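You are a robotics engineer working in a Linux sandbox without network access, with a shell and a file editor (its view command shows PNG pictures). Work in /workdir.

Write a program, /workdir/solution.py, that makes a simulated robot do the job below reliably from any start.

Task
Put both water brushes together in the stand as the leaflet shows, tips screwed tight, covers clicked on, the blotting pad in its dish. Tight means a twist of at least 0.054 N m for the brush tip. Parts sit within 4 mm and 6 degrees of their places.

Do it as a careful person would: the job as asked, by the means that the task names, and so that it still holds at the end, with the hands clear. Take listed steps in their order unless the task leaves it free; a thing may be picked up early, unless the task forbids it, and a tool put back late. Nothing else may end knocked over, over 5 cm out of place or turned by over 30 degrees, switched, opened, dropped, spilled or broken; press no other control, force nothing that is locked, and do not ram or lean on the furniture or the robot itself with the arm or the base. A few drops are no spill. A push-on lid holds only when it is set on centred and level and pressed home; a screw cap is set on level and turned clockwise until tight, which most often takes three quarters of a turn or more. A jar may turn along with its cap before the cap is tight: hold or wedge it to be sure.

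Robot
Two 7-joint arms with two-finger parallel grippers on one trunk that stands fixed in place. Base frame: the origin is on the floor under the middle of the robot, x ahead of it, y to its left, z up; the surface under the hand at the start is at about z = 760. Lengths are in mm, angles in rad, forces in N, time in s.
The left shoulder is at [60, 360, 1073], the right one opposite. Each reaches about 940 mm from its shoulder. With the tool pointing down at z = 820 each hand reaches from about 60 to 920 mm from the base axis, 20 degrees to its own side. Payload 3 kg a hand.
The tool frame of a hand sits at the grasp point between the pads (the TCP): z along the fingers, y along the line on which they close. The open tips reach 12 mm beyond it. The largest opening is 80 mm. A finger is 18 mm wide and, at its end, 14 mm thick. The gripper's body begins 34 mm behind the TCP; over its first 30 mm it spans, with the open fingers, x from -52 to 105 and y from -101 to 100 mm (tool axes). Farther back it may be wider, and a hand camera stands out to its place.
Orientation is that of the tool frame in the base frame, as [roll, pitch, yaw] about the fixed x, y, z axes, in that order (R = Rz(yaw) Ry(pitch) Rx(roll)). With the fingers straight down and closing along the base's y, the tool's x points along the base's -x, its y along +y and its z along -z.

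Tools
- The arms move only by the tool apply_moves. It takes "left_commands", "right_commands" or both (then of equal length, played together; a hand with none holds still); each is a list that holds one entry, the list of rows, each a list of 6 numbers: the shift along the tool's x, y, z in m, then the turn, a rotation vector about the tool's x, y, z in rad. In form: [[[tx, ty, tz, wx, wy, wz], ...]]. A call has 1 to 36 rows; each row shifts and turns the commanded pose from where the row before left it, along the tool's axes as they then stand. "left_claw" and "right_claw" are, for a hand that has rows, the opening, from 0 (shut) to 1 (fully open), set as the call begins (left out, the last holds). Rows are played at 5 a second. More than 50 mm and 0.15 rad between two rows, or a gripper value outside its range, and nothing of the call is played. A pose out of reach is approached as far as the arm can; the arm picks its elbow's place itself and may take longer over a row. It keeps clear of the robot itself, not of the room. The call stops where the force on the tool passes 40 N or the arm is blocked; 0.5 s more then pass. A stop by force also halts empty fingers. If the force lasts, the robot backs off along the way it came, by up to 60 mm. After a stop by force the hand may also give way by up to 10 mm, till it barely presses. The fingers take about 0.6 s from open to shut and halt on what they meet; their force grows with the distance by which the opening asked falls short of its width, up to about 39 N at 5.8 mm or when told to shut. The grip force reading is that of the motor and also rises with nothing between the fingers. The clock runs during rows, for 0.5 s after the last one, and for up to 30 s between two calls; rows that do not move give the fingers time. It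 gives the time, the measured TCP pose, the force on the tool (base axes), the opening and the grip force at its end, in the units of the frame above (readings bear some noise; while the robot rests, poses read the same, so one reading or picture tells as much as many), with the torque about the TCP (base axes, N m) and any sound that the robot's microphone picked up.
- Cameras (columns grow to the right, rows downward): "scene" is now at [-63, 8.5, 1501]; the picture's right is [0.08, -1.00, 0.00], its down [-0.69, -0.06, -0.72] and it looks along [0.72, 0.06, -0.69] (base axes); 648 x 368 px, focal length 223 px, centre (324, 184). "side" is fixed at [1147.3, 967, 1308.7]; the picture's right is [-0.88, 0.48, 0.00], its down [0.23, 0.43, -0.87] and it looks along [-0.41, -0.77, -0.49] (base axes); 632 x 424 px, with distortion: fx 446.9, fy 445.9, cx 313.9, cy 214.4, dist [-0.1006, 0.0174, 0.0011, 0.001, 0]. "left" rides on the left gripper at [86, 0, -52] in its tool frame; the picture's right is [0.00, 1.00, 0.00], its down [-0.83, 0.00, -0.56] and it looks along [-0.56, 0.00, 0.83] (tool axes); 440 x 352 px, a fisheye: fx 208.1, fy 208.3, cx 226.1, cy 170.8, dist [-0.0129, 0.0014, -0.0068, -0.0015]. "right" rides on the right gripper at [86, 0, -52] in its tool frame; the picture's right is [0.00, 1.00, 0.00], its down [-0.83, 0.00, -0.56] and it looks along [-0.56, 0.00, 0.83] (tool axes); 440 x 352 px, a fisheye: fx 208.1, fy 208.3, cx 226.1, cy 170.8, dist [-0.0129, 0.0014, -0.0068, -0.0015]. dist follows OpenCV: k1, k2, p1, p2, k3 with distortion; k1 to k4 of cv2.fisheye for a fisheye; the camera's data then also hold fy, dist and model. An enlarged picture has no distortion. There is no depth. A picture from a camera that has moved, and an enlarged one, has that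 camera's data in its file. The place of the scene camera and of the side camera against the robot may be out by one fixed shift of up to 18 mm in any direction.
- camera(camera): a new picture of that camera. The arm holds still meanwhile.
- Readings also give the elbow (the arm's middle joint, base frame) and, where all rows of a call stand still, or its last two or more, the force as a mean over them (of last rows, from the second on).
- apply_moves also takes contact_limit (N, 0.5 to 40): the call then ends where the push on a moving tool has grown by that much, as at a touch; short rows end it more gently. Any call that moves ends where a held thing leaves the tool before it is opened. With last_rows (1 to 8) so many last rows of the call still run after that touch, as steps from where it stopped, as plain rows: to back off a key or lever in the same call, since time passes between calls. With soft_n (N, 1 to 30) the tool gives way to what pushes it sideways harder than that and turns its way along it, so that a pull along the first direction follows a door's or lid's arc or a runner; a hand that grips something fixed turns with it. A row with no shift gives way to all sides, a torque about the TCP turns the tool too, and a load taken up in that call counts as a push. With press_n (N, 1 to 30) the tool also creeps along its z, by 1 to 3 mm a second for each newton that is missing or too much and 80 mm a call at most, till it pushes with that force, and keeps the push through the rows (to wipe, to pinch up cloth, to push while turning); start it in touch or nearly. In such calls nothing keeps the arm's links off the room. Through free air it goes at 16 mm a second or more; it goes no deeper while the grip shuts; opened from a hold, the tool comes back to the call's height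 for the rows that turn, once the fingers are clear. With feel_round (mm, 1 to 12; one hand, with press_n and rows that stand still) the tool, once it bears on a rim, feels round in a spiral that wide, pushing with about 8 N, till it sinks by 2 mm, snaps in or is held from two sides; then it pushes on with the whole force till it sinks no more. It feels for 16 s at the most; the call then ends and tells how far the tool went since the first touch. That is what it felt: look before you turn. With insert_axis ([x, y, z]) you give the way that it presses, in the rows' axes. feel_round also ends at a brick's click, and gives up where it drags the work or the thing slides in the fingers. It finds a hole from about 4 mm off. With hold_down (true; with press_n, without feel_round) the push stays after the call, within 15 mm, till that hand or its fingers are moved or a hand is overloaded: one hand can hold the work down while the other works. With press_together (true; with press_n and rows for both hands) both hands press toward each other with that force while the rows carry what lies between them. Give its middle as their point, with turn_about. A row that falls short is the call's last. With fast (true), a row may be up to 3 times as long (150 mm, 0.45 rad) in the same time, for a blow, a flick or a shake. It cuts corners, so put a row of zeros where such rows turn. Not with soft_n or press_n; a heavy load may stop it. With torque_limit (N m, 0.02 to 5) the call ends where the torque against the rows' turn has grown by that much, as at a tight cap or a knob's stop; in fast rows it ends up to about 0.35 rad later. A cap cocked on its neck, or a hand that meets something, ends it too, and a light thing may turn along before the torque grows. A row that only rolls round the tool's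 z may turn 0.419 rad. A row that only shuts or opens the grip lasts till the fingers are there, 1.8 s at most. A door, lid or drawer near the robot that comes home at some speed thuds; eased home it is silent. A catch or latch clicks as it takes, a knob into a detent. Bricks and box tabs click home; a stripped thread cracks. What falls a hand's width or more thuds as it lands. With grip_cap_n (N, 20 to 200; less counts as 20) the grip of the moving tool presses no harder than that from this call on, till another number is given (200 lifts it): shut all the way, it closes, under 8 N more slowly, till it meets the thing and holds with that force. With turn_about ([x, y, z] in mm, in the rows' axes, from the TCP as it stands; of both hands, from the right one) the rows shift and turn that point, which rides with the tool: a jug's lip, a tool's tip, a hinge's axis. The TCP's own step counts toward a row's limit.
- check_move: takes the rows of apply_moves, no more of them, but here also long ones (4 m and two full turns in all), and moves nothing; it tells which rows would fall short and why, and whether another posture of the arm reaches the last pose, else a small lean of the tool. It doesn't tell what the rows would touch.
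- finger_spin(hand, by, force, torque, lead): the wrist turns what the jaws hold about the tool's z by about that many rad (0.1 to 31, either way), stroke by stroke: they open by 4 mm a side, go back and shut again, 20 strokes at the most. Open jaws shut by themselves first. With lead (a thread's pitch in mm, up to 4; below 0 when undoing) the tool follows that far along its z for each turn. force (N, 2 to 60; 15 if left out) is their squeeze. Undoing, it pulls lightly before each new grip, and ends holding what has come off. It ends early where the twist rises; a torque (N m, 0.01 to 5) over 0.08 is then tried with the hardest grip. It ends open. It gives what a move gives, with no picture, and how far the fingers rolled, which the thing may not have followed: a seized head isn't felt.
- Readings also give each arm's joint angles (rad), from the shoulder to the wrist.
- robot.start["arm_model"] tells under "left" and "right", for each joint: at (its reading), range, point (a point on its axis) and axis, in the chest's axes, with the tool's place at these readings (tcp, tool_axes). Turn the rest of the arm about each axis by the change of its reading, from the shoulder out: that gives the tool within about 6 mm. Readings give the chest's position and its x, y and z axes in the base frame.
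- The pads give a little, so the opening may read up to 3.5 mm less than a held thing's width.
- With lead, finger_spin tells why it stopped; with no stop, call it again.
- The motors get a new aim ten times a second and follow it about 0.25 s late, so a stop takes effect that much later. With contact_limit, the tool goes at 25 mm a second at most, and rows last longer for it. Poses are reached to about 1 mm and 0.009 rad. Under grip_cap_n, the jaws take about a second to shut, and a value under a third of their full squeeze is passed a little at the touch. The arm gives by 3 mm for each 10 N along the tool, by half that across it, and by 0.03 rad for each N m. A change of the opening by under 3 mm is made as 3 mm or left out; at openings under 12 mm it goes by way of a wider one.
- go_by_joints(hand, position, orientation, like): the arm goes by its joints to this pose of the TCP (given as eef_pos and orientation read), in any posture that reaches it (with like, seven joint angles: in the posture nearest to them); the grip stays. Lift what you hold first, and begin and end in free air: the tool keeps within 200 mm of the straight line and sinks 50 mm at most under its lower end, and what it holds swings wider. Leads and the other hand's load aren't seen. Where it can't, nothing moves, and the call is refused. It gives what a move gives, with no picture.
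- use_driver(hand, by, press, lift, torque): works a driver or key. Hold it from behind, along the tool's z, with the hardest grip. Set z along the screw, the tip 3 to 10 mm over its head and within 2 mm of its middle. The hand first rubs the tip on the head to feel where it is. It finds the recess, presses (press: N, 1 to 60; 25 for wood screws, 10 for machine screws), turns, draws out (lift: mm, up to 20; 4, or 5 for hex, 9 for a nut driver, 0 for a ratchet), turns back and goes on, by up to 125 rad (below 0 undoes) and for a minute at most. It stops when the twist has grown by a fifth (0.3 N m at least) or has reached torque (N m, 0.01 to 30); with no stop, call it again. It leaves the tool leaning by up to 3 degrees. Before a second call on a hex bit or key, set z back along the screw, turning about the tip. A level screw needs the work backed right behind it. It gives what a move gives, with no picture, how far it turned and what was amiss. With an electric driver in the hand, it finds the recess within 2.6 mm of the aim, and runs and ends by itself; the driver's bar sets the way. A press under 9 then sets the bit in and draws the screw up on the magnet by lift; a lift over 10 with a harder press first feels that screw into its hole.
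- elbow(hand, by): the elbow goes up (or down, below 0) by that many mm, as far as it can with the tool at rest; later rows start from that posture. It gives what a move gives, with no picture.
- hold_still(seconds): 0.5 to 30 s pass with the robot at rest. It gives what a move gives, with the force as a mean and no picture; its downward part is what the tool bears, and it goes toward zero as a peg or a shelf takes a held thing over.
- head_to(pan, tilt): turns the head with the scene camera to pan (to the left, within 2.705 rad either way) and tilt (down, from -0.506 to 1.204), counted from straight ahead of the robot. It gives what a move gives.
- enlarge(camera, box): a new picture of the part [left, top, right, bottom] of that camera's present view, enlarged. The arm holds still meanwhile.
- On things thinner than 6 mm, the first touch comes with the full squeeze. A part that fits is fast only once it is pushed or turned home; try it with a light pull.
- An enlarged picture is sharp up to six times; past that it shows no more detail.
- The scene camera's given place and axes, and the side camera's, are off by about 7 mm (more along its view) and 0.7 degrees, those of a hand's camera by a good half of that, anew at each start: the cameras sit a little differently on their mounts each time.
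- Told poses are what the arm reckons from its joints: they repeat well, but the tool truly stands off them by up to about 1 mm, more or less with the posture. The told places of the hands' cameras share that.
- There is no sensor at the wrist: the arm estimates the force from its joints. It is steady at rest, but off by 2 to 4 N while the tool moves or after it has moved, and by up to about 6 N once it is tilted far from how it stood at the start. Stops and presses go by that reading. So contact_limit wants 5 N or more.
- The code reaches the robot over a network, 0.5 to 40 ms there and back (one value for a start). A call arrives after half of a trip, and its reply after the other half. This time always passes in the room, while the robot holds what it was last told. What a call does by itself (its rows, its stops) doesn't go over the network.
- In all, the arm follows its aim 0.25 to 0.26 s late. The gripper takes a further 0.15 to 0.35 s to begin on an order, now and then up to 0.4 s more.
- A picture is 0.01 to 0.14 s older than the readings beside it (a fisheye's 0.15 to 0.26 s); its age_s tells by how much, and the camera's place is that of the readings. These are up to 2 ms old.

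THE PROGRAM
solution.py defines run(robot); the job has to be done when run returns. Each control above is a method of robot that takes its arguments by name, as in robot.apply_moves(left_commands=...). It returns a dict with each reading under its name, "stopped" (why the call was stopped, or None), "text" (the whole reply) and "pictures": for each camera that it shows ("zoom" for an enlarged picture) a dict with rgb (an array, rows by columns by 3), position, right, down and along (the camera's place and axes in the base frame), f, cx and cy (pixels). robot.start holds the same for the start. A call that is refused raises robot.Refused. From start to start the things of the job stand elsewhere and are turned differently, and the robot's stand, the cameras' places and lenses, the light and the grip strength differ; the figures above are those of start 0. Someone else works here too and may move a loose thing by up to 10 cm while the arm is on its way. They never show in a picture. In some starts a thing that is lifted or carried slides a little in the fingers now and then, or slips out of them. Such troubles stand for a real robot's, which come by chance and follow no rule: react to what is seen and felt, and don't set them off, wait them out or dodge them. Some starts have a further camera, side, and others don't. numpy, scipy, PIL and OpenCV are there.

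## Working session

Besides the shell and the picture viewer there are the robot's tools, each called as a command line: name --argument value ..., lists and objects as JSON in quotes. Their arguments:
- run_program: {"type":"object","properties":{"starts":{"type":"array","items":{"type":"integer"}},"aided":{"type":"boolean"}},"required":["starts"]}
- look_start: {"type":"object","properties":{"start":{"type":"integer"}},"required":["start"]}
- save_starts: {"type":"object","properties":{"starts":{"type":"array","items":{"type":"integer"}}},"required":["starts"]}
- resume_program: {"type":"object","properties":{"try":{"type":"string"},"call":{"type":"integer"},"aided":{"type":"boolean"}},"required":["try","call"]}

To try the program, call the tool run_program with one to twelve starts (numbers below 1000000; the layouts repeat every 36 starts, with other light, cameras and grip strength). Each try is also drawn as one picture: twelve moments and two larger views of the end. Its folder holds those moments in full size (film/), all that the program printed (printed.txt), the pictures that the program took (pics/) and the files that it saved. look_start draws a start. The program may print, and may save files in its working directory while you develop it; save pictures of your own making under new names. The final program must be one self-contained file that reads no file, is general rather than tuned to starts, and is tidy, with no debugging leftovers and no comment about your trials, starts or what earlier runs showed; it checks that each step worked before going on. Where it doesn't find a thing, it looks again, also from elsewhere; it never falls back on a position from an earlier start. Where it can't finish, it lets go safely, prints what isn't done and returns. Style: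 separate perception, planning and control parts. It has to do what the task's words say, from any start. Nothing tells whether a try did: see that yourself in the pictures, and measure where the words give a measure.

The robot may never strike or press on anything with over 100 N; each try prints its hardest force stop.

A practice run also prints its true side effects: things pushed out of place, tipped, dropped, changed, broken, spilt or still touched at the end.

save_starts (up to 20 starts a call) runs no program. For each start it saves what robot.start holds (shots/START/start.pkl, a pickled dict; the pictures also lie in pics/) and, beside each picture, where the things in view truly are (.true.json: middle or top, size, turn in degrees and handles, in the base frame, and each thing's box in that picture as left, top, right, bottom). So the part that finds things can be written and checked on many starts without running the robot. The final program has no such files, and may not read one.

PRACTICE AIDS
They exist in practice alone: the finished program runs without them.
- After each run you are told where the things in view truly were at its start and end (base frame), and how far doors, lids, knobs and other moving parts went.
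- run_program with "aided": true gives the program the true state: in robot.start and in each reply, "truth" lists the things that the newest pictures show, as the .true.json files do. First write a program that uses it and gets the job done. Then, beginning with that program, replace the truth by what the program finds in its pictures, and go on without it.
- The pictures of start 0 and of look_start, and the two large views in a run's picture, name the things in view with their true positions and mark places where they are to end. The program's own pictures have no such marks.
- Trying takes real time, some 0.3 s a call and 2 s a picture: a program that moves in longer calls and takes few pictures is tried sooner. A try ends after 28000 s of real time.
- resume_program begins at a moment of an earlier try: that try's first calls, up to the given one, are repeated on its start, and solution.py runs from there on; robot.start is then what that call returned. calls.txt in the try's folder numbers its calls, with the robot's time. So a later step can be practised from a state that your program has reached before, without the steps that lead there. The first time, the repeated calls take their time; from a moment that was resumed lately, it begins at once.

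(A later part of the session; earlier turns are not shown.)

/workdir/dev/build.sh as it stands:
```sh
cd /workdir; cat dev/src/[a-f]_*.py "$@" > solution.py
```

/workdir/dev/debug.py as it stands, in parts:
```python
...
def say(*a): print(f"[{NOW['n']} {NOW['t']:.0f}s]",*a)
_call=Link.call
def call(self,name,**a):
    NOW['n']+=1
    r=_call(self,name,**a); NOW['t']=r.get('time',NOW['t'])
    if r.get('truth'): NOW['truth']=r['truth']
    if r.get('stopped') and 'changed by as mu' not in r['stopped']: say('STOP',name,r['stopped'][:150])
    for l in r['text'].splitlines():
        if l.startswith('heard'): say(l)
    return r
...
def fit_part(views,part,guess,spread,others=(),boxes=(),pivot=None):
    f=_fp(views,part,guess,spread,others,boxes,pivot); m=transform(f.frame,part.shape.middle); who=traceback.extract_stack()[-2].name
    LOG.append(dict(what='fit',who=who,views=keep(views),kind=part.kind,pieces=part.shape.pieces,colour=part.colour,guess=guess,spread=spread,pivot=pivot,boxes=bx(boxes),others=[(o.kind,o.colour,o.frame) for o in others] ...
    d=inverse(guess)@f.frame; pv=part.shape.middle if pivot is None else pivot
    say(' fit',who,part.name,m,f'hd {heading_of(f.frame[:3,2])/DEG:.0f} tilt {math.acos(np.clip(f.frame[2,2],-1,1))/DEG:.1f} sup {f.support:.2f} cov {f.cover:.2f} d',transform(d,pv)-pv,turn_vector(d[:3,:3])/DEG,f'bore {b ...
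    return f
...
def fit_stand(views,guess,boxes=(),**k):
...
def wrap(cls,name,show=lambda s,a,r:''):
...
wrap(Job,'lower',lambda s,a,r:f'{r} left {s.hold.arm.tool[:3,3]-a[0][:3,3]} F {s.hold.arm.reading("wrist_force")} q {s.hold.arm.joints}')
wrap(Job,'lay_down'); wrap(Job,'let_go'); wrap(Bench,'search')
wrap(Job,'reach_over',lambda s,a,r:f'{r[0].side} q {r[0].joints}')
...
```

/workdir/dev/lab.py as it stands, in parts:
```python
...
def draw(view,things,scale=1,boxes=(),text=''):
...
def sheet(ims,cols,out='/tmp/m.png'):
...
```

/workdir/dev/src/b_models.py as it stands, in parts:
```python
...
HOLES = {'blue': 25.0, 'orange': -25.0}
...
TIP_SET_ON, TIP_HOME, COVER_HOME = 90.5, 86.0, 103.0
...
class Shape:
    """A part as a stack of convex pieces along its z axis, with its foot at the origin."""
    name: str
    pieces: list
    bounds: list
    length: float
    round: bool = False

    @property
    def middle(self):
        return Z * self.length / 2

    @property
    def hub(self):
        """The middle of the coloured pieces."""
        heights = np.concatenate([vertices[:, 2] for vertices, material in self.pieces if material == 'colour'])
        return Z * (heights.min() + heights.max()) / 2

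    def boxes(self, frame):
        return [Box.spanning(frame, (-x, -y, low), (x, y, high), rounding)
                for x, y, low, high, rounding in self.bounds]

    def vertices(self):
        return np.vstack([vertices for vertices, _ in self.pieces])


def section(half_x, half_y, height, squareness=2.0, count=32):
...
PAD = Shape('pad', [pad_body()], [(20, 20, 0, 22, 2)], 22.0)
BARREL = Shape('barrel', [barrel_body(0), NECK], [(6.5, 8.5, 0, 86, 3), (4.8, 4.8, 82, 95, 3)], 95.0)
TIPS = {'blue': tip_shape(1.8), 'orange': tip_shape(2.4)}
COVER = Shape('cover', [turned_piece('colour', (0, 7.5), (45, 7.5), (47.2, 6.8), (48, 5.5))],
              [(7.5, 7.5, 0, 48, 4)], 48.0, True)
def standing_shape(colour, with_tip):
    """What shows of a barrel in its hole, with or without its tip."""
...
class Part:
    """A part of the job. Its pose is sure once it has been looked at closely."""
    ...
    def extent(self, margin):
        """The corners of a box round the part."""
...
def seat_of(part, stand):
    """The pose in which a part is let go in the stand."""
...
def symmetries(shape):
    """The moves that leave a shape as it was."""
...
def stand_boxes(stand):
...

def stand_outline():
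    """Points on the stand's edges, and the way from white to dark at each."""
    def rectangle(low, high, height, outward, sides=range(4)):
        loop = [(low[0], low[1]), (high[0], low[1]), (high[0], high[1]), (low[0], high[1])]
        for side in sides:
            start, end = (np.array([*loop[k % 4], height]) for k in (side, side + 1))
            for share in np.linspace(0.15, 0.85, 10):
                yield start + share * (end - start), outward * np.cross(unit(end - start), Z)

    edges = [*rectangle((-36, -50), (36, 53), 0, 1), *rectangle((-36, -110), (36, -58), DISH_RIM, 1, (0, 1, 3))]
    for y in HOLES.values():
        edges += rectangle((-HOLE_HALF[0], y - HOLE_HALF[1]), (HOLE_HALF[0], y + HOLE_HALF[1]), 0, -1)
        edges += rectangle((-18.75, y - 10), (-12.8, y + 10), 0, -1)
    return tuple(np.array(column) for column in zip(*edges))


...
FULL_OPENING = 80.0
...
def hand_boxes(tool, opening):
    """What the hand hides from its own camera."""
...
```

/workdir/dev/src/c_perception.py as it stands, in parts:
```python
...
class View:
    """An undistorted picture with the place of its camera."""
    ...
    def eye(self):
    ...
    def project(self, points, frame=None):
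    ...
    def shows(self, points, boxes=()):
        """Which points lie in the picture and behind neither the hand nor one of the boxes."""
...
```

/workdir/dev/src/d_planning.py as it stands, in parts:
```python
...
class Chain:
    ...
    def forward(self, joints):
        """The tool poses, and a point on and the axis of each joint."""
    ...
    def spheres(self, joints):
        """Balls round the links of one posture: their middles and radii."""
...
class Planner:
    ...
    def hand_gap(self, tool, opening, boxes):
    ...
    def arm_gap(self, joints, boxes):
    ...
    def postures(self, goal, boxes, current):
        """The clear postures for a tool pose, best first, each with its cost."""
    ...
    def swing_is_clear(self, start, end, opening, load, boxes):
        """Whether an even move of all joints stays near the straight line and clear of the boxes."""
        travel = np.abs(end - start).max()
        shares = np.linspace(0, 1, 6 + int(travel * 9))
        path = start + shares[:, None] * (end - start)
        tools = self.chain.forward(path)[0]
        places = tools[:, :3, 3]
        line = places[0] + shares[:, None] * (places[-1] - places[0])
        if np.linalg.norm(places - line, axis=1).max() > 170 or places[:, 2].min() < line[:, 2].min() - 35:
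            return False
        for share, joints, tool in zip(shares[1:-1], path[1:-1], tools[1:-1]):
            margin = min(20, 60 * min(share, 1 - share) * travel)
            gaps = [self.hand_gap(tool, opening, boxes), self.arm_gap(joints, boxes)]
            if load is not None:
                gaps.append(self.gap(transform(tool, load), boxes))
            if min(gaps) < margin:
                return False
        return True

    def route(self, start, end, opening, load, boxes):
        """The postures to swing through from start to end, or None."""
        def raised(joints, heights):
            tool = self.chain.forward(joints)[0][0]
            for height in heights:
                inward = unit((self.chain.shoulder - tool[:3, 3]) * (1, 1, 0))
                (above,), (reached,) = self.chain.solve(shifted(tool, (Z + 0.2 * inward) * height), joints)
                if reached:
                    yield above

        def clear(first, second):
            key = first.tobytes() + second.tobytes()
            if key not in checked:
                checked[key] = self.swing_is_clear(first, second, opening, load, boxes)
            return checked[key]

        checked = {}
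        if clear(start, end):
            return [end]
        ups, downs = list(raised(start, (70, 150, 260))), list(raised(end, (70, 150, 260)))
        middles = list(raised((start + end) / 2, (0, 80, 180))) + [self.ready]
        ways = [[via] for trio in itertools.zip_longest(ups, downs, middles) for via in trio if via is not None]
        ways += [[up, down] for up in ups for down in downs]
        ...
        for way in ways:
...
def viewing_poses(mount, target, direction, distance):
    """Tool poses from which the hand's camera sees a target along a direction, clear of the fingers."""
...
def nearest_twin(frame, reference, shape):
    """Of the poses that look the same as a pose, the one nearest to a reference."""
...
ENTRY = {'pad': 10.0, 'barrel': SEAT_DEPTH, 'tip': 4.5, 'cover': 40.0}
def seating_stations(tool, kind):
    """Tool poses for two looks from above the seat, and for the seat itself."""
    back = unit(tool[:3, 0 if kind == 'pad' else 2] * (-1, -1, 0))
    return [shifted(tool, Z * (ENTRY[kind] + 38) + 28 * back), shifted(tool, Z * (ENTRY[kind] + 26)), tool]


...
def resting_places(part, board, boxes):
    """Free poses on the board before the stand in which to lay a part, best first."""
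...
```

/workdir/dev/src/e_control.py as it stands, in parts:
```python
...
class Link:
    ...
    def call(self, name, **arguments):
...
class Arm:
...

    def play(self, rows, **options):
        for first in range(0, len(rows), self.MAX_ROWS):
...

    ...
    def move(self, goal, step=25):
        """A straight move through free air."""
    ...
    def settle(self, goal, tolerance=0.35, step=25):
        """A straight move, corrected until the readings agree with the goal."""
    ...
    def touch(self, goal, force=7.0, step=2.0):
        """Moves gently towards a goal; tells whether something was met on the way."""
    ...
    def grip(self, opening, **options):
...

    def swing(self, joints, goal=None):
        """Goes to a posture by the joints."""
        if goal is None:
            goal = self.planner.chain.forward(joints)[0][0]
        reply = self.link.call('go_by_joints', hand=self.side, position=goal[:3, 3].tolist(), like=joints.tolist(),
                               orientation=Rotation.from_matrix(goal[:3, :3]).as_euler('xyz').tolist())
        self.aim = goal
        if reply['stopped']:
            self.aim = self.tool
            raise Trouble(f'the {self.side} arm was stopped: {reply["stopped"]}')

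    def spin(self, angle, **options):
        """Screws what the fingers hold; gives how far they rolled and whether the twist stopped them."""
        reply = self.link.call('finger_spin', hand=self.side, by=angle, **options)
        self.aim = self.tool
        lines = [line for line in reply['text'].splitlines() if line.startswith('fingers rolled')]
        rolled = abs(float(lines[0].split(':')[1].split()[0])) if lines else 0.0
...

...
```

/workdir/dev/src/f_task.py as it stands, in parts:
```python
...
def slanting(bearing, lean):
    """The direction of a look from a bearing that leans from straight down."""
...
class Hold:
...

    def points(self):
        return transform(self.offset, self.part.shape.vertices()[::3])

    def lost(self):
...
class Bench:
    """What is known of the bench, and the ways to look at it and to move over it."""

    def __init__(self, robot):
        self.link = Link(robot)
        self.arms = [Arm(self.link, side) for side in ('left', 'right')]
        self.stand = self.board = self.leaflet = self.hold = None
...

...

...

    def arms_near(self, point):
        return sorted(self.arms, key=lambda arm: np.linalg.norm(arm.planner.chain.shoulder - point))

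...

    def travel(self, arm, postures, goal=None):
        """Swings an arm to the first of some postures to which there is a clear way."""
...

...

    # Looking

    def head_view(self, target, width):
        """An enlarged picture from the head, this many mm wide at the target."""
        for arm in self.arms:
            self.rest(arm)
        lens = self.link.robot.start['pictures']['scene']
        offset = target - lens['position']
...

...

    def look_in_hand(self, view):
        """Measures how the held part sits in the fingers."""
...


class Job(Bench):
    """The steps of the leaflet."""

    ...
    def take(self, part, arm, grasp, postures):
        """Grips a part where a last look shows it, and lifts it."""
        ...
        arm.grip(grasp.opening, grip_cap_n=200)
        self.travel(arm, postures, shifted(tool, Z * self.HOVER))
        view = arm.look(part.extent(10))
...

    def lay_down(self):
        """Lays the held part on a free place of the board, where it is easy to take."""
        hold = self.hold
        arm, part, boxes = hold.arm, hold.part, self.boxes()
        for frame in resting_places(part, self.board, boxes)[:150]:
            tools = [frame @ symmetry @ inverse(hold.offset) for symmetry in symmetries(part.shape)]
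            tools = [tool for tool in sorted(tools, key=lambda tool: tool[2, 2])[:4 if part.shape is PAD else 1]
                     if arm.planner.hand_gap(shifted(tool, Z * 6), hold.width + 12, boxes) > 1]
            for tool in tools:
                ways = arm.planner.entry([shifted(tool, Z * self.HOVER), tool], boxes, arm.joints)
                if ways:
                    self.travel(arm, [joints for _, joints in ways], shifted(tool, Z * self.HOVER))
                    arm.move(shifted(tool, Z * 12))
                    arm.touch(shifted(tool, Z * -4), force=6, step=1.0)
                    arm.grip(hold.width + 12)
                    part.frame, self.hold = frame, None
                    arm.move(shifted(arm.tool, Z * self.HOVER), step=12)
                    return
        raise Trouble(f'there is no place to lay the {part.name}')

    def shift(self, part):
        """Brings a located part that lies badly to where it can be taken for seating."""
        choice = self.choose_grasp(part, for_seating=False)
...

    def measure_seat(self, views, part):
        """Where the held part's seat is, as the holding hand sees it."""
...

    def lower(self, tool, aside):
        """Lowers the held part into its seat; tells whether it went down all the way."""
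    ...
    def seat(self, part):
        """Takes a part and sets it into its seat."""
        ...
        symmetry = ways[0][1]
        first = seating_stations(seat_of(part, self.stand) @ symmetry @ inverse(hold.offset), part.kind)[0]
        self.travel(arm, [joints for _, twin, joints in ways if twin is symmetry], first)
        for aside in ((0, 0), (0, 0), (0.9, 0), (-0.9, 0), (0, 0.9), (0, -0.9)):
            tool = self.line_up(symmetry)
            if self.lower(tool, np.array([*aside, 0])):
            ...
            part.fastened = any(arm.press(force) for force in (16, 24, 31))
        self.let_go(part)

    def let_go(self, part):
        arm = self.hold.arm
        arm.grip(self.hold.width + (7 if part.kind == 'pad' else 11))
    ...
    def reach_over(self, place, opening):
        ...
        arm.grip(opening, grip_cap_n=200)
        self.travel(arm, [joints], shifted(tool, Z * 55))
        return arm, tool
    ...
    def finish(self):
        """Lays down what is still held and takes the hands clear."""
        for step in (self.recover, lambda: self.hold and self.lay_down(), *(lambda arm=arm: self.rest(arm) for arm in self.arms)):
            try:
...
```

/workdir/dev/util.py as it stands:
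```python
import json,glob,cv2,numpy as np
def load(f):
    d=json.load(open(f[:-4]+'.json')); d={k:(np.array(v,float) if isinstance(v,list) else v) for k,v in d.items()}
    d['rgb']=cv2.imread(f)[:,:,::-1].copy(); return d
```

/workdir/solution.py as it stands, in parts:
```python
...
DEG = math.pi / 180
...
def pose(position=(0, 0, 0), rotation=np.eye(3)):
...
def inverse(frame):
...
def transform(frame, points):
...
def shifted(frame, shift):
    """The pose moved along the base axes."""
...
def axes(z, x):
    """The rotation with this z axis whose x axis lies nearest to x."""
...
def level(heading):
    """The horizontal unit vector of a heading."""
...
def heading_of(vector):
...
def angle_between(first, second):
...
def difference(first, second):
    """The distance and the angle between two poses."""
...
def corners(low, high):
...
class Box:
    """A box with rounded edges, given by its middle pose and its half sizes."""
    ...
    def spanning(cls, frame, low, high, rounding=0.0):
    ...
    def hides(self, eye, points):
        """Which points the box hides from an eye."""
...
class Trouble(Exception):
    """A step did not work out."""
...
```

View /workdir/start0/pics/000_side.png

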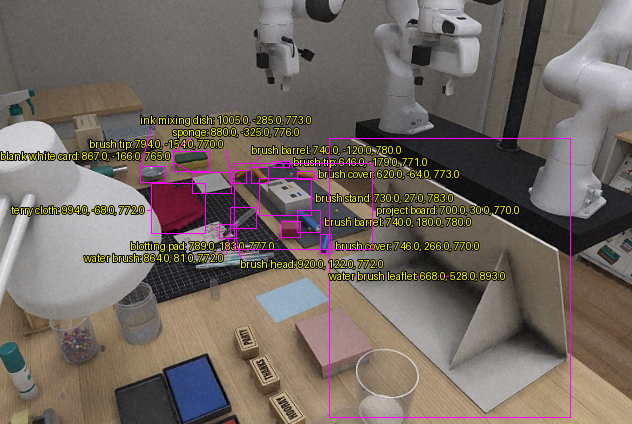

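```bash
cd /workdir; cp -r dev/src dev/src_v1; python3 - <<'EOF'
import re
p='dev/src/e_control.py'; s=open(p).read()
s=s.replace('''    def play(self, rows, **options):''','''    def boxes(self):
        """The links and the hand, for the other arm to keep clear of."""
        links = [Box(pose(middle), np.full(3, radius), radius) for middle, radius in zip(*self.planner.chain.spheres(self.joints))]
        return links + hand_boxes(self.tool, self.opening) + [Box.spanning(self.tool, (-52, -18, -80), (106, 18, -37))]

    def play(self, rows, **options):''')
open(p,'w').write(s)

p='dev/src/f_task.py'; s=open(p).read()
a=s.index("    def travel(self"); b=s.index("    # Looking")
s=s[:a]+'''    def surroundings(self, arm):
        """Everything that an arm has to keep clear of, the other arm and its load included."""
        other = self.other(arm)
        boxes = other.boxes()
        if self.hold and self.hold.arm is other:
            boxes += self.hold.part.shape.boxes(self.hold.frame)
        return self.boxes() + [Box(box.frame, box.half + self.ARM_SPACING, box.rounding + self.ARM_SPACING) for box in boxes]

    def travel(self, arm, postures, goal=None, alone=True):
        """Swings an arm to the first of some postures to which there is a clear way; tells whether it could."""
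        if alone:
            self.rest(self.other(arm))
        load = self.hold.points() if self.hold and self.hold.arm is arm else None
        boxes = self.surroundings(arm)
        for joints in postures:
            for direct in (True, False):
                route = arm.planner.route(arm.joints, joints, arm.opening, load, boxes, direct)
                if route is None:
                    break
                if all(arm.swing(stop) for stop in route[:-1]) and arm.swing(joints, goal):
                    return True
        return False

    def go(self, arm, postures, goal=None, alone=True):
        if not self.travel(arm, postures, goal, alone):
            raise Trouble(f'the {arm.side} arm has no clear way')

    def rest(self, arm):
        if np.abs(arm.joints - arm.planner.rest).max() > 0.3:
            self.go(arm, [arm.planner.rest], alone=False)

    def aim_camera(self, arm, target, direction, distances, heading=None, without=(), alone=True):
        """Brings a hand's camera to where it sees a target along a direction; tells whether it could.

        With a heading, the camera's side of the hand points as nearly that way as it can.
        """
        boxes, screens = self.boxes() if alone else self.surroundings(arm), self.screens(*without)
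        for distance in distances:
            if any(box.hides(target - direction * distance, target[None] + Z)[0] for box in screens):
                continue
            options = []
            for goal in viewing_poses(arm.mount, target, direction, distance):
                if goal[2, 2] < -0.45 and arm.planner.hand_gap(goal, FULL_OPENING, boxes) > 18:
                    astray = 0 if heading is None else 4 * angle_between(goal[:3, 0] * (1, 1, 0), level(heading))
                    options += [(cost + astray, joints, goal)
                                for cost, joints in arm.planner.postures(goal, boxes, arm.joints)[:1]]
            options.sort(key=lambda option: option[0])
            if any(self.travel(arm, [joints], goal, alone) for _, joints, goal in options[:3]):
                return True
        return False

'''+s[b:]
s=s.replace('''    def arms_near(self, point):''','''    def other(self, arm):
        return self.arms[arm is self.arms[0]]

    def arms_near(self, point):''')
s=s.replace('''the ways to look at it and to move over it."""

''','''the ways to look at it and to move over it."""

    ARM_SPACING = 15.0

''')
s=s.replace('''    def points(self):
        return transform(self.offset''','''    @property
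    def frame(self):
        return self.arm.tool @ self.offset

    def points(self):
        return transform(self.offset''')
s=s.replace("self.travel(arm, postures, shifted(tool, Z * self.HOVER))","self.go(arm, postures, shifted(tool, Z * self.HOVER))")
s=s.replace("self.travel(arm, [joints], shifted(tool, Z * 55))","self.go(arm, [joints], shifted(tool, Z * 55))")

a=s.index("    def look_in_hand(self"); b=s.index("class Job(Bench)")
s=s[:a]+'''    def post_watcher(self, mouth):
        """Brings the free hand's camera to where it sees the held part and its seat from the side."""
        hold = self.hold
        watcher, part = self.other(hold.arm), hold.part
        below = [other for other in self.others() if other.seated and other.colour == part.colour]
        marks = np.vstack([transform(pose(mouth + Z), section(9, 9, 0, count=8)),
                           transform(hold.frame, [Z * 0, part.shape.middle + Z * 12, Z * part.shape.length])])
        target = (mouth + transform(hold.frame, Z * part.shape.length)) / 2
        screens = self.screens(*below) + hold.arm.boxes()
        home = heading_of(watcher.planner.chain.shoulder - target)
        options = []
        for bearing, lean in itertools.product(np.arange(0, 360, 15) * DEG, (62 * DEG, 50 * DEG, 38 * DEG)):
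            direction = slanting(bearing, lean)
            across = abs(direction @ hold.arm.tool[:3, 1])
            hidden = np.any([box.hides(target - 250 * direction, marks) for box in screens], axis=0).mean()
            if across > 0.45 and hidden < 0.4:
                options.append((3 * hidden - across - 0.4 * math.cos(bearing - home), direction))
        options.sort(key=lambda option: option[0])
        if any(self.aim_camera(watcher, target, direction, (230, 300), without=below, alone=False)
               for _, direction in options[:14]):
            return watcher
        return None

    def look_in_hand(self, views):
        """Measures how the held part sits in the fingers."""
        hold, tool = self.hold, self.hold.arm.tool
        part, guess = hold.part, hold.frame
        if part.shape is PAD:
            guess = max((guess @ symmetry for symmetry in symmetries(PAD)),
                        key=lambda frame: frame[:3, 1] @ tool[:3, 1] - frame[:3, 2] @ tool[:3, 2])
            spread = (3, 0.6, 3, 0.01, 0.1, 0.01)
        else:
            if part.shape.round:
                guess = pose(guess[:3, 3], axes(guess[:3, 2], np.cross(tool[:3, 1], guess[:3, 2])))
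            spread = np.array([2.5, 0.6, 4, 0.01, 0.1, 0])
            if abs(guess[:3, 1] @ tool[:3, 1]) < 0.5:
                spread = spread[[1, 0, 2, 4, 3, 5]]
        pivot = Z * transform(inverse(guess), tool[:3, 3])[2]
        fit = fit_part(views, part, guess, spread, self.others() + labels(self.stand), pivot=pivot)
        if fit.cover < 0.5 or fit.support < 0.3:
            raise Trouble(f'the {part.name} cannot be made out in the fingers')
        hold.offset = nearest_twin(inverse(tool) @ fit.frame, hold.offset, part.shape)


'''+s[b:]

a=s.index("    def lay_down(self"); b=s.index("    def shift(self")
s=s[:a]+'''    def lay_down(self):
        """Lays the held part on a free place of the board, where it is easy to take."""
        hold = self.hold
        arm, part, boxes = hold.arm, hold.part, self.boxes()
        places = resting_places(part, self.board, boxes)[:150]
        for lift, frame in itertools.product((6, 12, 20), places):
            tools = [frame @ symmetry @ inverse(hold.offset) for symmetry in symmetries(part.shape)]
            for tool in sorted(tools, key=lambda tool: tool[2, 2])[:4 if part.shape is PAD else 1]:
                if arm.planner.hand_gap(shifted(tool, Z * lift), hold.width + 12, boxes) < 1:
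                    continue
                above = shifted(tool, Z * self.HOVER)
                ways = arm.planner.entry([above, shifted(tool, Z * (lift - 6))], boxes, arm.joints)
                if ways and self.travel(arm, [joints for _, joints in ways], above):
                    arm.move(shifted(tool, Z * (lift + 6)))
                    arm.touch(shifted(tool, Z * -4), force=6, step=1.0)
                    arm.grip(hold.width + 12)
                    part.frame, self.hold = frame, None
                    arm.move(shifted(arm.tool, Z * self.HOVER), step=12)
                    return
        raise Trouble(f'there is no place to lay the {part.name}')

'''+s[b:]

a=s.index("    def measure_seat(self"); b=s.index("    def lower(self")
s=s[:a]+'''    def measure_seat(self, view, part):
        """Where a view shows the seat of the held part; None if it does not."""
        carried = part.shape.boxes(self.hold.frame)
        if part.kind in ('pad', 'barrel'):
            screens = [box for other in self.others() for box in other.shape.boxes(other.frame)]
            fit = fit_stand([view], self.stand, screens + carried, spread=(3, 3, 0, 0, 0, 0.02), reaches=(12, 8, 5, 3, 2))
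            return seat_of(part, fit.frame) if fit.support > 0.45 else None
        below = [other for other in self.others() if other.seated and other.colour == part.colour]
        standing = Part(standing_shape(part.colour, part.kind == 'cover'), part.colour)
        height = TIP_SET_ON if part.kind == 'tip' else COVER_HOME
        others = [Part(part.shape, part.colour, self.hold.frame), *labels(self.stand)]
        fit = fit_part([view], standing, seat_of(below[0], self.stand), (1.2, 1.2, 0, 0.006, 0.006, 0.05),
                       others, self.screens(*below) + carried, Z * height)
        return pose(transform(fit.frame, Z * height), self.stand[:3, :3]) if fit.cover > 0.5 and fit.support > 0.3 else None

    def look_at_seat(self, arm):
        """A view of the held part and of the mouth of its seat."""
        hold = self.hold
        part = hold.part
        if hold.lost():
            raise Trouble(f'the {part.name} slipped out')
        part.frame = hold.frame
        reach, entry = 36 if part.kind in ('pad', 'barrel') else 16, ENTRY[part.kind]
        mouth = transform(seat_of(part, self.stand), corners((-reach, -reach, min(entry - 15, 0)), (reach, reach, entry + 2)))
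        view = arm.look(np.vstack([part.extent(3), mouth]))
        if arm is not hold.arm:
            view.screens += hand_boxes(hold.arm.tool, hold.arm.opening)
        return view

    def line_up(self, symmetry, watcher):
        """Lines the held part up over its seat, as its own hand and the watcher see both.

        Gives the tool's pose for seating.
        """
        hold = self.hold
        arm, part = hold.arm, hold.part
        arm.settle(seating_stations(seat_of(part, self.stand) @ symmetry @ inverse(hold.offset), part.kind)[0], 1.5)
        views = [self.look_at_seat(eyes) for eyes in (arm, watcher) if eyes]
        seats = [self.measure_seat(view, part) for view in views]
        if seats[0] is None:
            raise Trouble(f'the seat of the {part.name} cannot be made out')
        shifts = [np.zeros(3) if seat is None else (seats[0] - seat)[:3, 3] for seat in seats]
        for look in range(4):
            for view, shift in zip(views, shifts):
                view.frame = shifted(view.frame, shift)
            before = hold.offset
            self.look_in_hand(views)
            tool = seats[0] @ symmetry @ inverse(hold.offset)
            distance, angle = difference(before, hold.offset)
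            if look == 3 or (look and distance < 1 and angle < 1.5 * DEG):
                return tool
            arm.settle(seating_stations(tool, part.kind)[1], 1.0)
            views = [self.look_at_seat(eyes) for eyes in (arm, watcher) if eyes]

'''+s[b:]
s=s.replace('''        self.travel(arm, [joints for _, twin, joints in ways if twin is symmetry], first)
        for aside in ((0, 0), (0, 0), (0.9, 0), (-0.9, 0), (0, 0.9), (0, -0.9)):
            tool = self.line_up(symmetry)''','''        self.go(arm, [joints for _, twin, joints in ways if twin is symmetry], first)
        watcher = self.post_watcher(transform(seat_of(part, self.stand), Z * ENTRY[part.kind]))
        for aside in ((0, 0), (0, 0), (0.9, 0), (-0.9, 0)):
            tool = self.line_up(symmetry, watcher)''')
open(p,'w').write(s)

p='dev/src/e_control.py'; s=open(p).read()
a=s.index("    def swing(self"); b=s.index("    def spin(self")
s=s[:a]+'''    def swing(self, joints, goal=None):
        """Goes to a posture by the joints; tells whether the robot took the order."""
        if goal is None:
            goal = self.planner.chain.forward(joints)[0][0]
        try:
            reply = self.link.call('go_by_joints', hand=self.side, position=goal[:3, 3].tolist(), like=joints.tolist(),
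                                   orientation=Rotation.from_matrix(goal[:3, :3]).as_euler('xyz').tolist())
        except Trouble:
            return False
        self.aim = goal
        if reply['stopped']:
            self.aim = self.tool
            raise Trouble(f'the {self.side} arm was stopped: {reply["stopped"]}')
        return True

'''+s[b:]
open(p,'w').write(s)

p='dev/src/d_planning.py'; s=open(p).read()
s=s.replace('''    def route(self, start, end, opening, load, boxes):
        """The postures to swing through from start to end, or None."""''','''    def route(self, start, end, opening, load, boxes, direct=True):
        """The postures to swing through from start to end, or None; unless direct, by way of another."""''')
s=s.replace("        if clear(start, end):\n","        if direct and clear(start, end):\n")
s=s.replace("shifted(tool, Z * (ENTRY[kind] + 26)), tool]","shifted(tool, Z * (ENTRY[kind] + 16)), tool]")
open(p,'w').write(s)

p='dev/src/b_models.py'; s=open(p).read()
s=s.replace('''def stand_outline():''','''def labels(stand):
    """The coloured labels before the holes, as parts that are not to be mistaken for others."""
    shape = Shape('label', [(corners((-3, -10, 0), (3, 10, 0.2)), 'colour')], [], 0.2)
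    return [Part(shape, colour, stand @ pose((-15.8, middle, 0))) for colour, middle in HOLES.items()]


def stand_outline():''')
open(p,'w').write(s)

p='dev/debug.py'; s=open(p).read()
s=s.replace("wrap(Job,'lay_down');","wrap(Bench,'post_watcher',lambda s,a,r:r and f'{r.side} {r.tool[:3,3]} q {r.joints}'); wrap(Job,'lay_down');")
s=s.replace("    r=_call(self,name,**a); NOW","    try: r=_call(self,name,**a)\n    except Trouble as t: say('REFUSED',t,a if name!='apply_moves' else ''); raise\n    NOW")
open(p,'w').write(s)
EOF
sh dev/build.sh dev/debug.py; python3 -c "import ast;ast.parse(open('/workdir/solution.py').read())"; grep -n "self.travel" dev/src/f_task.py
```

```text
97:        if not self.travel(arm, postures, goal, alone):
120:            if any(self.travel(arm, [joints], goal, alone) for _, joints, goal in options[:3]):
362:                if ways and self.travel(arm, [joints for _, joints in ways], above):
```

run_program --starts '[0]' --aided true

```text
start 0: the program ran to its end; ended at 227 s after 138 calls; force stops 0; side effects: none; picture: runs/020_start0/film.png
truly, at the start (base frame, mm): blotting pad middle [789.0, 183.0, 777.0], turned 61.0 degrees; brush barrel middle [740.0, 180.0, 780.0], turned -180.0 degrees; brush barrel middle [740.0, -120.0, 780.0], turned 0.0 degrees; brush tip middle [646.0, -179.0, 771.0], turned -100.0 degrees; brush cover middle [746.0, 266.0, 770.0], turned 135.0 degrees; brush tip middle [794.0, -154.0, 770.0], turned 19.0 degrees; brush cover middle [620.0, -64.0, 773.0], turned 37.0 degrees; brush stand middle [730.0, 27.0, 783.0], turned -90.0 degrees; project board middle [700.0, 30.0, 770.0], turned -90.0 degrees; blank white card middle [867.0, -166.0, 765.0], its own corners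 [[825.0, -222.0, 765.0], [907.0, -223.0, 765.0], [909.0, -110.0, 765.0], [827.0, -109.0, 765.0]], 100% lying open; sponge middle [880.0, -325.0, 776.0]; water brush middle [864.0, 81.0, 772.0], turned 146.0 degrees; water brush leaflet middle [668.0, 528.0, 893.0], turned -89.0 degrees; terry cloth middle [994.0, -68.0, 772.0], its own corners [[1006.0, 27.0, 768.0], [979.0, -119.0, 768.0], [981.0, -202.0, 772.0], [955.0, 9.0, 781.0]], 52% lying open; ink mixing dish middle [1005.0, -285.0, 773.0], turned -90.0 degrees; brush head middle [920.0, 122.0, 772.0], turned 150.0 degrees
truly, at the end (base frame, mm): blotting pad middle [729.0, -23.0, 785.0], turned 0.0 degrees; brush barrel middle [730.0, 80.0, 821.0], turned 90.0 degrees; brush barrel middle [740.0, -120.0, 780.0], turned 0.0 degrees; brush tip middle [646.0, -179.0, 771.0], turned -100.0 degrees; brush cover middle [746.0, 266.0, 770.0], turned 135.0 degrees; brush tip middle [794.0, -154.0, 770.0], turned 19.0 degrees; brush cover middle [620.0, -64.0, 773.0], turned 37.0 degrees; brush stand middle [730.0, 26.0, 783.0], turned -90.0 degrees; project board middle [700.0, 30.0, 770.0], turned -90.0 degrees; water brush middle [864.0, 81.0, 772.0], turned 146.0 degrees; brush head middle [920.0, 122.0, 772.0], turned 150.0 degrees; pen cap middle [896.0, 200.0, 771.0], turned -103.0 degrees; pen cap middle [906.0, 211.0, 771.0], turned 74.0 degrees; pen cap middle [886.0, 246.0, 771.0], turned -105.0 degrees; pen cap middle [910.0, 225.0, 771.0], turned -95.0 degrees; pen cap middle [903.0, 254.0, 771.0], turned 72.0 degrees
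60 sup 0.97
[79 135s]  stand [729.91  55.13 799.92] 0.15 sup 0.94
[79 135s]  fit look_in_hand magenta pad [731.33 -50.73 827.29] hd -89 tilt 8.0 sup 0.86 cov 0.90 d [ 1.44  0.56 -6.05] [-0.19  8.11  0.66]  true [-1.33 -1.27 -0.29] yaw 0.0 tilt 7
[84 138s]  fit look_in_hand magenta pad [731.24 -22.47 811.37] hd -152 tilt 0.6 sup 0.78 cov 0.91 d [-0.28  0.14  0.2 ] [ 0.33  0.21 -0.2 ]  true [-1.24 -1.53 -0.37] yaw 0.0 tilt 1
[90 148s] lower True left [0.02 0.33 0.86] F [-2.4 -0.1  4.6] q [ 0.49  0.97 -0.03  1.3   0.51  0.77 -1.45] 
[92 152s] let_go magenta pad  
[98 161s]  spot missing []
[105 173s]  fit measure_lying blue barrel [740.23 171.47 780.26] hd -90 tilt 90.0 sup 0.90 cov 0.92 d [-2.28 -0.7  -1.06] [ 0.28  0.02 -0.46]  true [-0.23  8.53 -0.26] yaw -180.0 tilt 90
[105 173s]  fit measure_lying blue barrel [740.21 180.46 780.31] hd 90 tilt 89.7 sup 0.96 cov 0.94 d [-2.25  0.72  1.05] [0.28 0.26 0.24]  true [-0.21 -0.46 -0.31] yaw -180.0 tilt 90
[105 173s] choose_grasp blue barrel left seating=True off [ 1.94 -0.   50.48] toolz [-0.97  0.   -0.24] open 27 cost 0.2 q [ 0.67  0.87 -0.57  1.55  0.86  0.94 -1.85] 
[109 180s]  fit take blue barrel [740.36 181.05 780.75] hd 90 tilt 89.6 sup 0.93 cov 0.93 d [0.43 0.14 0.59] [-0.09  0.14 -0.  ]  true [-0.36 -1.05 -0.75] yaw -180.0 tilt 90
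[116 192s] take blue barrel left w 16.3 F 38.7 
[119 201s] post_watcher right [714.7 -24.  981.3] q [-0.36  0.79  0.92  1.66  0.13  0.66 -0.8 ] 
[124 204s]  stand [730.59  55.02 799.92] 0.01 sup 1.00
[124 204s]  stand [730.29  54.41 799.92] 0.04 sup 1.00
[124 204s]  fit look_in_hand blue barrel [702.71  79.97 885.6 ] hd 66 tilt 0.3 sup 0.67 cov 0.74 d [-0.3   0.02  0.26] [ 0.28 -0.01 -0.  ]  true [-0.71 -0.97 -0.6 ] yaw 90.0 tilt 1
[129 208s]  fit look_in_hand blue barrel [730.4   80.19 863.34] hd 45 tilt 0.3 sup 0.80 cov 0.69 d [-0.19  0.19  0.04] [-0.05 -0.09  0.  ]  true [-0.4  -1.19 -1.34] yaw 90.0 tilt 1
[135 219s] lower True left [0.22 0.47 1.23] F [ 0.3 -0.4  0.9] q [ 0.78  0.81 -0.33  1.8  -2.45  0.75 -0.15] 
[137 223s] let_go blue barrel  
Trying again: the left arm has no clear way.
Trying again: the left arm has no clear way.
Trying again: the left arm has no clear way.
Trying again: the left arm has no clear way.
Trying again: the left arm has no clear way.
Trying again: the left arm has no clear way.
Giving up: the left arm has no clear way.
While clearing up: the left arm has no clear way.
Not done: orange barrel, blue tip, orange tip, blue cover, orange cover.
```

```bash
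cd /workdir; cat > dev/show.py <<'EOF'
exec(open('/workdir/dev/lab.py').read())
def loadlog(run):
    d=sorted(glob.glob(f'/workdir/runs/{run}*'))[0]
    return pickle.load(open(d+'/log.pkl','rb'))
def mkview(v):
    o=View.__new__(View); o.rgb=v['rgb'].astype(np.float32); o.frame=v['frame'].copy(); o.focal=v['focal']; o.centre=v['centre']; o.size=np.array(o.rgb.shape[1::-1]); o.screens=[Box(f,h) for f,h in v['screens']]; o.n=v['n']; return o
def shape_of(e):
    for s in [PAD,BARREL,COVER,TIPS.get(e['colour'],PAD)]+([standing_shape(e['colour'],0),standing_shape(e['colour'],1)] if e['colour'] in HOLES else []):
        if s.name==e['kind'] and len(s.pieces)==len(e['pieces']) and (s.name!='barrel' or abs(s.pieces[0][0][0,2]-e['pieces'][0][0][0,2])<1): return s
def views_of(e,V):
    vs=[mkview(V[n]) for n in e['views']]
    for v,f in zip(vs,e.get('frames',[])): v.frame=f.copy()
    return vs
def others_of(e):
    out=[]
    for k,c,f in e['others']:
        s={'pad':PAD,'barrel':BARREL,'cover':COVER,'tip':TIPS.get(c),'label':labels(np.eye(4))[0].shape}[k]; out.append(Part(s,c,f))
    return out
if __name__=='__main__':
    L,V=loadlog(sys.argv[1]); lo,hi=int(sys.argv[2]),int(sys.argv[3]); who=sys.argv[4] if len(sys.argv)>4 else ''
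    ims=[]
    for e in L:
        if e['what']=='fit' and e['views'] and lo<=max(e['views'])<=hi and who in e['who']:
            for v in views_of(e,V): ims.append(draw(v,[(shape_of(e),e['frame'])],1,[Box(f,h) for f,h in e['boxes']],f"{v.n} {e['who']} {e['support']:.2f} {e['cover']:.2f}"))
    print(len(ims),[i.shape for i in ims[:3]]); sheet(ims[:12],min(4,len(ims)))
EOF
sed -i "s/LOG.append(dict(what='fit',who=who,/LOG.append(dict(what='fit',who=who,frames=[v.frame.copy() for v in views],/" dev/debug.py
python3 dev/show.py 020 70 135 look_in_hand
```

```text
8 [(440, 440, 3), (440, 440, 3), (440, 440, 3)]
```

View /tmp/m.png

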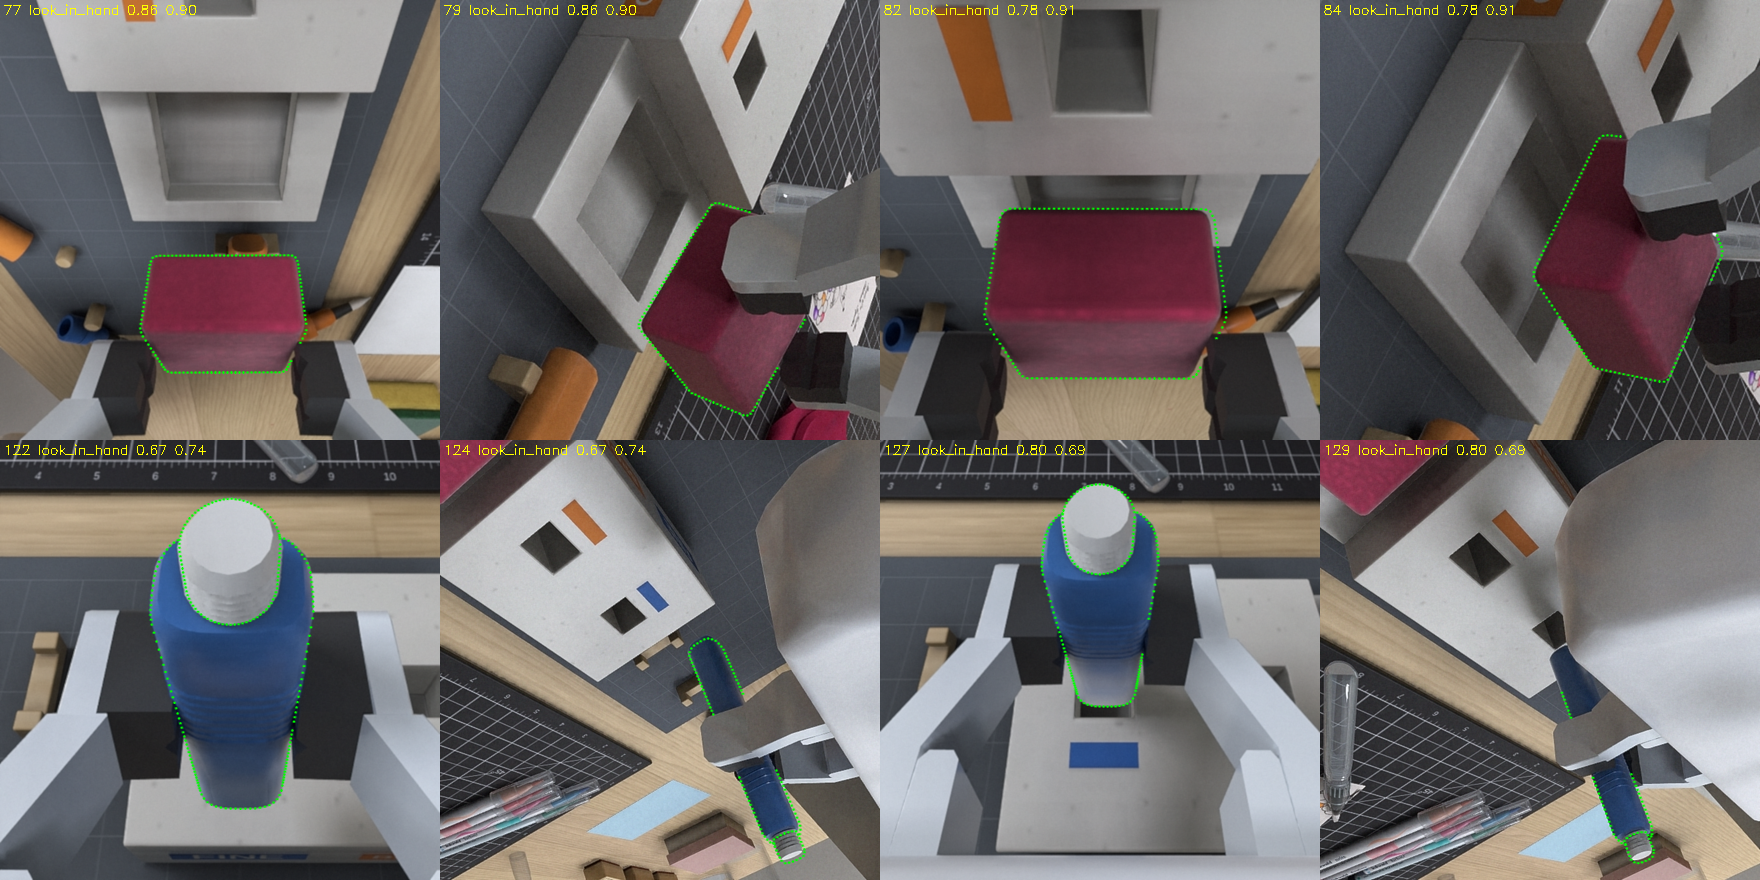

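```bash
cd /workdir; python3 - <<'EOF'
p='dev/src/d_planning.py'; s=open(p).read()
old=s[s.index("        for share, joints, tool in zip(shares[1:-1]"):s.index("    def route(self")]
new='''
        def gap(k):
            carried = 40.0 if load is None else self.gap(transform(tools[k], load), boxes)
            return min(self.hand_gap(tools[k], opening, boxes), self.arm_gap(path[k], boxes), carried)

        margins = np.minimum(min(0, gap(0)) + 60 * travel * shares, min(0, gap(-1)) + 60 * travel * (1 - shares))
        return all(gap(k) >= min(20, margins[k]) for k in range(1, len(shares) - 1))

'''
s=s.replace(old,new)
open(p,'w').write(s)

p='dev/src/f_task.py'; s=open(p).read()
s=s.replace('''    def rest(self, arm):
        if np.abs(arm.joints - arm.planner.rest).max() > 0.3:
            self.go(arm, [arm.planner.rest], alone=False)
''','''    def rest(self, *arms):
        """Takes arms out of the way, in the order in which they can pass each other."""
        arms = [arm for arm in arms if np.abs(arm.joints - arm.planner.rest).max() > 0.3]
        for arm in [arm for arm in arms if not self.travel(arm, [arm.planner.rest], alone=False)]:
            self.go(arm, [arm.planner.rest], alone=False)
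''')
s=s.replace('''        for arm in self.arms:
            self.rest(arm)
        lens''','''        self.rest(*self.arms)
        lens''')
a=s.index("    def post_watcher(self"); b=s.index("    def look_in_hand(self")
s=s[:a]+'''    def post_watcher(self, mouth, stations):
        """Brings the free hand's camera to where it sees the held part from the side, at the stations over its seat."""
        hold = self.hold
        watcher, part = self.other(hold.arm), hold.part
        below = [other for other in self.others() if other.seated and other.colour == part.colour]
        ends = np.vstack([section(10, 10, height, count=6) for height in (0, part.shape.length)])
        rim = transform(pose(mouth + Z), section(12, 12, 0, count=6))
        sights = [(np.vstack([rim, transform(tool @ hold.offset, ends)]),
                   self.screens(*below) + hand_boxes(tool, hold.width)[:1]) for tool in stations]
        target = np.mean(sights[-1][0], axis=0)
        home = heading_of(watcher.planner.chain.shoulder - target)
        options = []
        for bearing, lean in itertools.product(np.arange(0, 360, 15) * DEG, (62 * DEG, 50 * DEG, 38 * DEG)):
            direction = slanting(bearing, lean)
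            across = abs(direction @ hold.arm.tool[:3, 1])
            hidden = np.mean([np.any([box.hides(target - 250 * direction, marks) for box in screens], axis=0)
                              for marks, screens in sights])
            if across > 0.45 and hidden < 0.5:
                options.append((4 * hidden - across - 0.3 * math.cos(bearing - home), direction))
        options.sort(key=lambda option: option[0])
        if any(self.aim_camera(watcher, target, direction, (230, 300), without=below, alone=False)
               for _, direction in options[:16]):
            return watcher
        return None

'''+s[b:]
s=s.replace('''        first = seating_stations(seat_of(part, self.stand) @ symmetry @ inverse(hold.offset), part.kind)[0]
        self.go(arm, [joints for _, twin, joints in ways if twin is symmetry], first)
        watcher = self.post_watcher(transform(seat_of(part, self.stand), Z * ENTRY[part.kind]))
''','''        seat = seat_of(part, self.stand)
        stations = seating_stations(seat @ symmetry @ inverse(hold.offset), part.kind)
        self.go(arm, [joints for _, twin, joints in ways if twin is symmetry], stations[0])
        watcher = self.post_watcher(transform(seat, Z * ENTRY[part.kind]), stations[:2])
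''')
s=s.replace('''        self.let_go(part)

''','''        self.let_go(part)
        self.rest(self.other(arm))

''')
s=s.replace("*(lambda arm=arm: self.rest(arm) for arm in self.arms)):","lambda: self.rest(*self.arms)):")
open(p,'w').write(s)
EOF
sh dev/build.sh dev/debug.py; python3 -c "import ast;ast.parse(open('/workdir/solution.py').read())"
```

```text
(no output)
```

run_program --starts '[0]' --aided true

```text
start 0: the program ran to its end; ended at 371 s after 231 calls; force stops 0; side effects: none; picture: runs/021_start0/film.png
truly, at the start (base frame, mm): blotting pad middle [789.0, 183.0, 777.0], turned 61.0 degrees; brush barrel middle [740.0, 180.0, 780.0], turned -180.0 degrees; brush barrel middle [740.0, -120.0, 780.0], turned 0.0 degrees; brush tip middle [646.0, -179.0, 771.0], turned -100.0 degrees; brush cover middle [746.0, 266.0, 770.0], turned 135.0 degrees; brush tip middle [794.0, -154.0, 770.0], turned 19.0 degrees; brush cover middle [620.0, -64.0, 773.0], turned 37.0 degrees; brush stand middle [730.0, 27.0, 783.0], turned -90.0 degrees; project board middle [700.0, 30.0, 770.0], turned -90.0 degrees; blank white card middle [867.0, -166.0, 765.0], its own corners [[825.0, -222.0, 765.0], [907.0, -223.0, 765.0], [909.0, -110.0, 765.0], [827.0, -109.0, 765.0]], 100% lying open; sponge middle [880.0, -325.0, 776.0]; water brush middle [864.0, 81.0, 772.0], turned 146.0 degrees; water brush leaflet middle [668.0, 528.0, 893.0], turned -89.0 degrees; terry cloth middle [994.0, -68.0, 772.0], its own corners [[1006.0, 27.0, 768.0], [979.0, -119.0, 768.0], [981.0, -202.0, 772.0], [955.0, 9.0, 781.0]], 52% lying open; ink mixing dish middle [1005.0, -285.0, 773.0], turned -90.0 degrees; brush head middle [920.0, 122.0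, 772.0], turned 150.0 degrees
truly, at the end (base frame, mm): blotting pad middle [730.0, -24.0, 785.0], turned 0.0 degrees; brush barrel middle [730.0, 79.0, 821.0], turned 90.0 degrees; brush barrel middle [642.0, 27.0, 772.0], turned 1.0 degrees; brush tip middle [646.0, -179.0, 771.0], turned -100.0 degrees; brush cover middle [746.0, 266.0, 770.0], turned 135.0 degrees; brush tip middle [794.0, -153.0, 770.0], turned 46.0 degrees; brush cover middle [620.0, -64.0, 773.0], turned 38.0 degrees; water brush leaflet middle [668.0, 528.0, 893.0], turned -89.0 degrees
54.02  770.4 ] hd 18 tilt 106.3 sup 0.81 cov 0.99 d [-1.09 -0.53  1.67] [ 2.66 -6.31 -0.01]  true [-0.85  0.02 -0.4 ] yaw 19.0 tilt 107
[152 251s]  fit measure_lying orange tip [ 765.35 -162.44  773.23] hd -166 tilt 90.5 sup 0.39 cov 0.89 d [-1.38  0.45  4.05] [-0.84  9.5   0.09]  true [28.65  8.44 -3.23] yaw 19.0 tilt 107
[152 251s] choose_grasp orange barrel right seating=True off [ 1.99 -0.   50.24] toolz [-0.99  0.   -0.12] open 27 cost 0.4 q [ 0.29  0.83  0.02  1.45  0.15  0.86 -1.36] 
[156 259s]  fit take orange barrel [ 740.05 -120.49  780.82] hd -90 tilt 89.9 sup 0.95 cov 0.97 d [0.57 0.33 0.46] [-0.07  0.16 -0.  ]  true [-0.05  0.49 -0.82] yaw 0.0 tilt 90
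[163 271s] take orange barrel right w 16.3 F 38.8 
[167 280s] post_watcher left [739.3 125.8 976.6] q [-0.06  0.62  0.34  1.53  0.5   1.   -2.73] 
[172 284s]  stand [730.06  55.08 800.  ] 0.47 sup 0.00
[172 284s]  stand [730.61  56.04 800.  ] 0.04 sup 1.00
Trying again: the seat of the orange barrel cannot be made out.
[177 293s] post_watcher left [739.7 126.1 977.1] q [-0.21  0.66  0.54  1.54  0.35  0.96 -2.65] 
[182 297s]  stand [730.06  55.08 800.  ] 0.47 sup 0.00
[182 297s]  stand [730.62  56.07 800.  ] 0.05 sup 1.00
Trying again: the seat of the orange barrel cannot be made out.
[187 307s] post_watcher left [739.9 126.2 976.5] q [-0.2   0.66  0.53  1.55  0.36  0.96 -2.66] 
[192 310s]  stand [730.06  55.08 800.  ] 0.47 sup 0.00
[192 310s]  stand [730.99  55.98 800.  ] 0.06 sup 1.00
Trying again: the seat of the orange barrel cannot be made out.
[197 321s] post_watcher left [739.7 126.1 976.5] q [-0.05  0.62  0.33  1.53  0.5   1.   -2.73] 
[202 324s]  stand [730.06  55.08 800.  ] 0.47 sup 0.00
[202 324s]  stand [730.58  56.06 800.  ] 0.04 sup 1.00
Trying again: the seat of the orange barrel cannot be made out.
[207 334s] post_watcher left [739.5 125.9 976.6] q [-0.2   0.66  0.52  1.54  0.36  0.97 -2.66] 
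[212 337s]  stand [730.06  55.08 800.  ] 0.47 sup 0.00
[212 337s]  stand [730.62  56.06 800.  ] 0.04 sup 1.00
Trying again: the seat of the orange barrel cannot be made out.
[217 347s] post_watcher left [739.8 125.9 976.6] q [-0.21  0.66  0.54  1.54  0.35  0.96 -2.65] 
[222 350s]  stand [730.06  55.08 800.  ] 0.47 sup 0.00
[222 350s]  stand [730.71  55.92 800.  ] 0.04 sup 1.00
Trying again: the seat of the orange barrel cannot be made out.
Giving up: the seat of the orange barrel cannot be made out.
[230 368s] lay_down  
Not done: orange barrel, blue tip, orange tip, blue cover, orange cover.
```

```bash
cd /workdir; cat > /tmp/a.py <<'EOF'
import sys; sys.argv=['x']; __name__='x'
exec(open('/workdir/dev/show.py').read())
L,V=loadlog('021'); ims=[]
for e in L:
    if e['what']=='stand' and 70<max(e['views'])<175:
        v=mkview(V[e['views'][0]]); im=draw(v,[],1,text=f"{v.n} {e['support']:.2f}")
        P,_=stand_outline(); Q=transform(e['frame'],P); sh=v.shows(Q+Z*.5,[Box(f,h) for f,h in e['boxes']]+[stand_boxes(e['frame'])[0]])
        for u,s in zip(v.project(Q),sh): cv2.circle(im,tuple(u.astype(int)),2,(0,255,0) if s else (0,0,255),-1)
        ims.append(im)
sheet(ims,3)
EOF
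python3 /tmp/a.py
```

```text
(no output)
```

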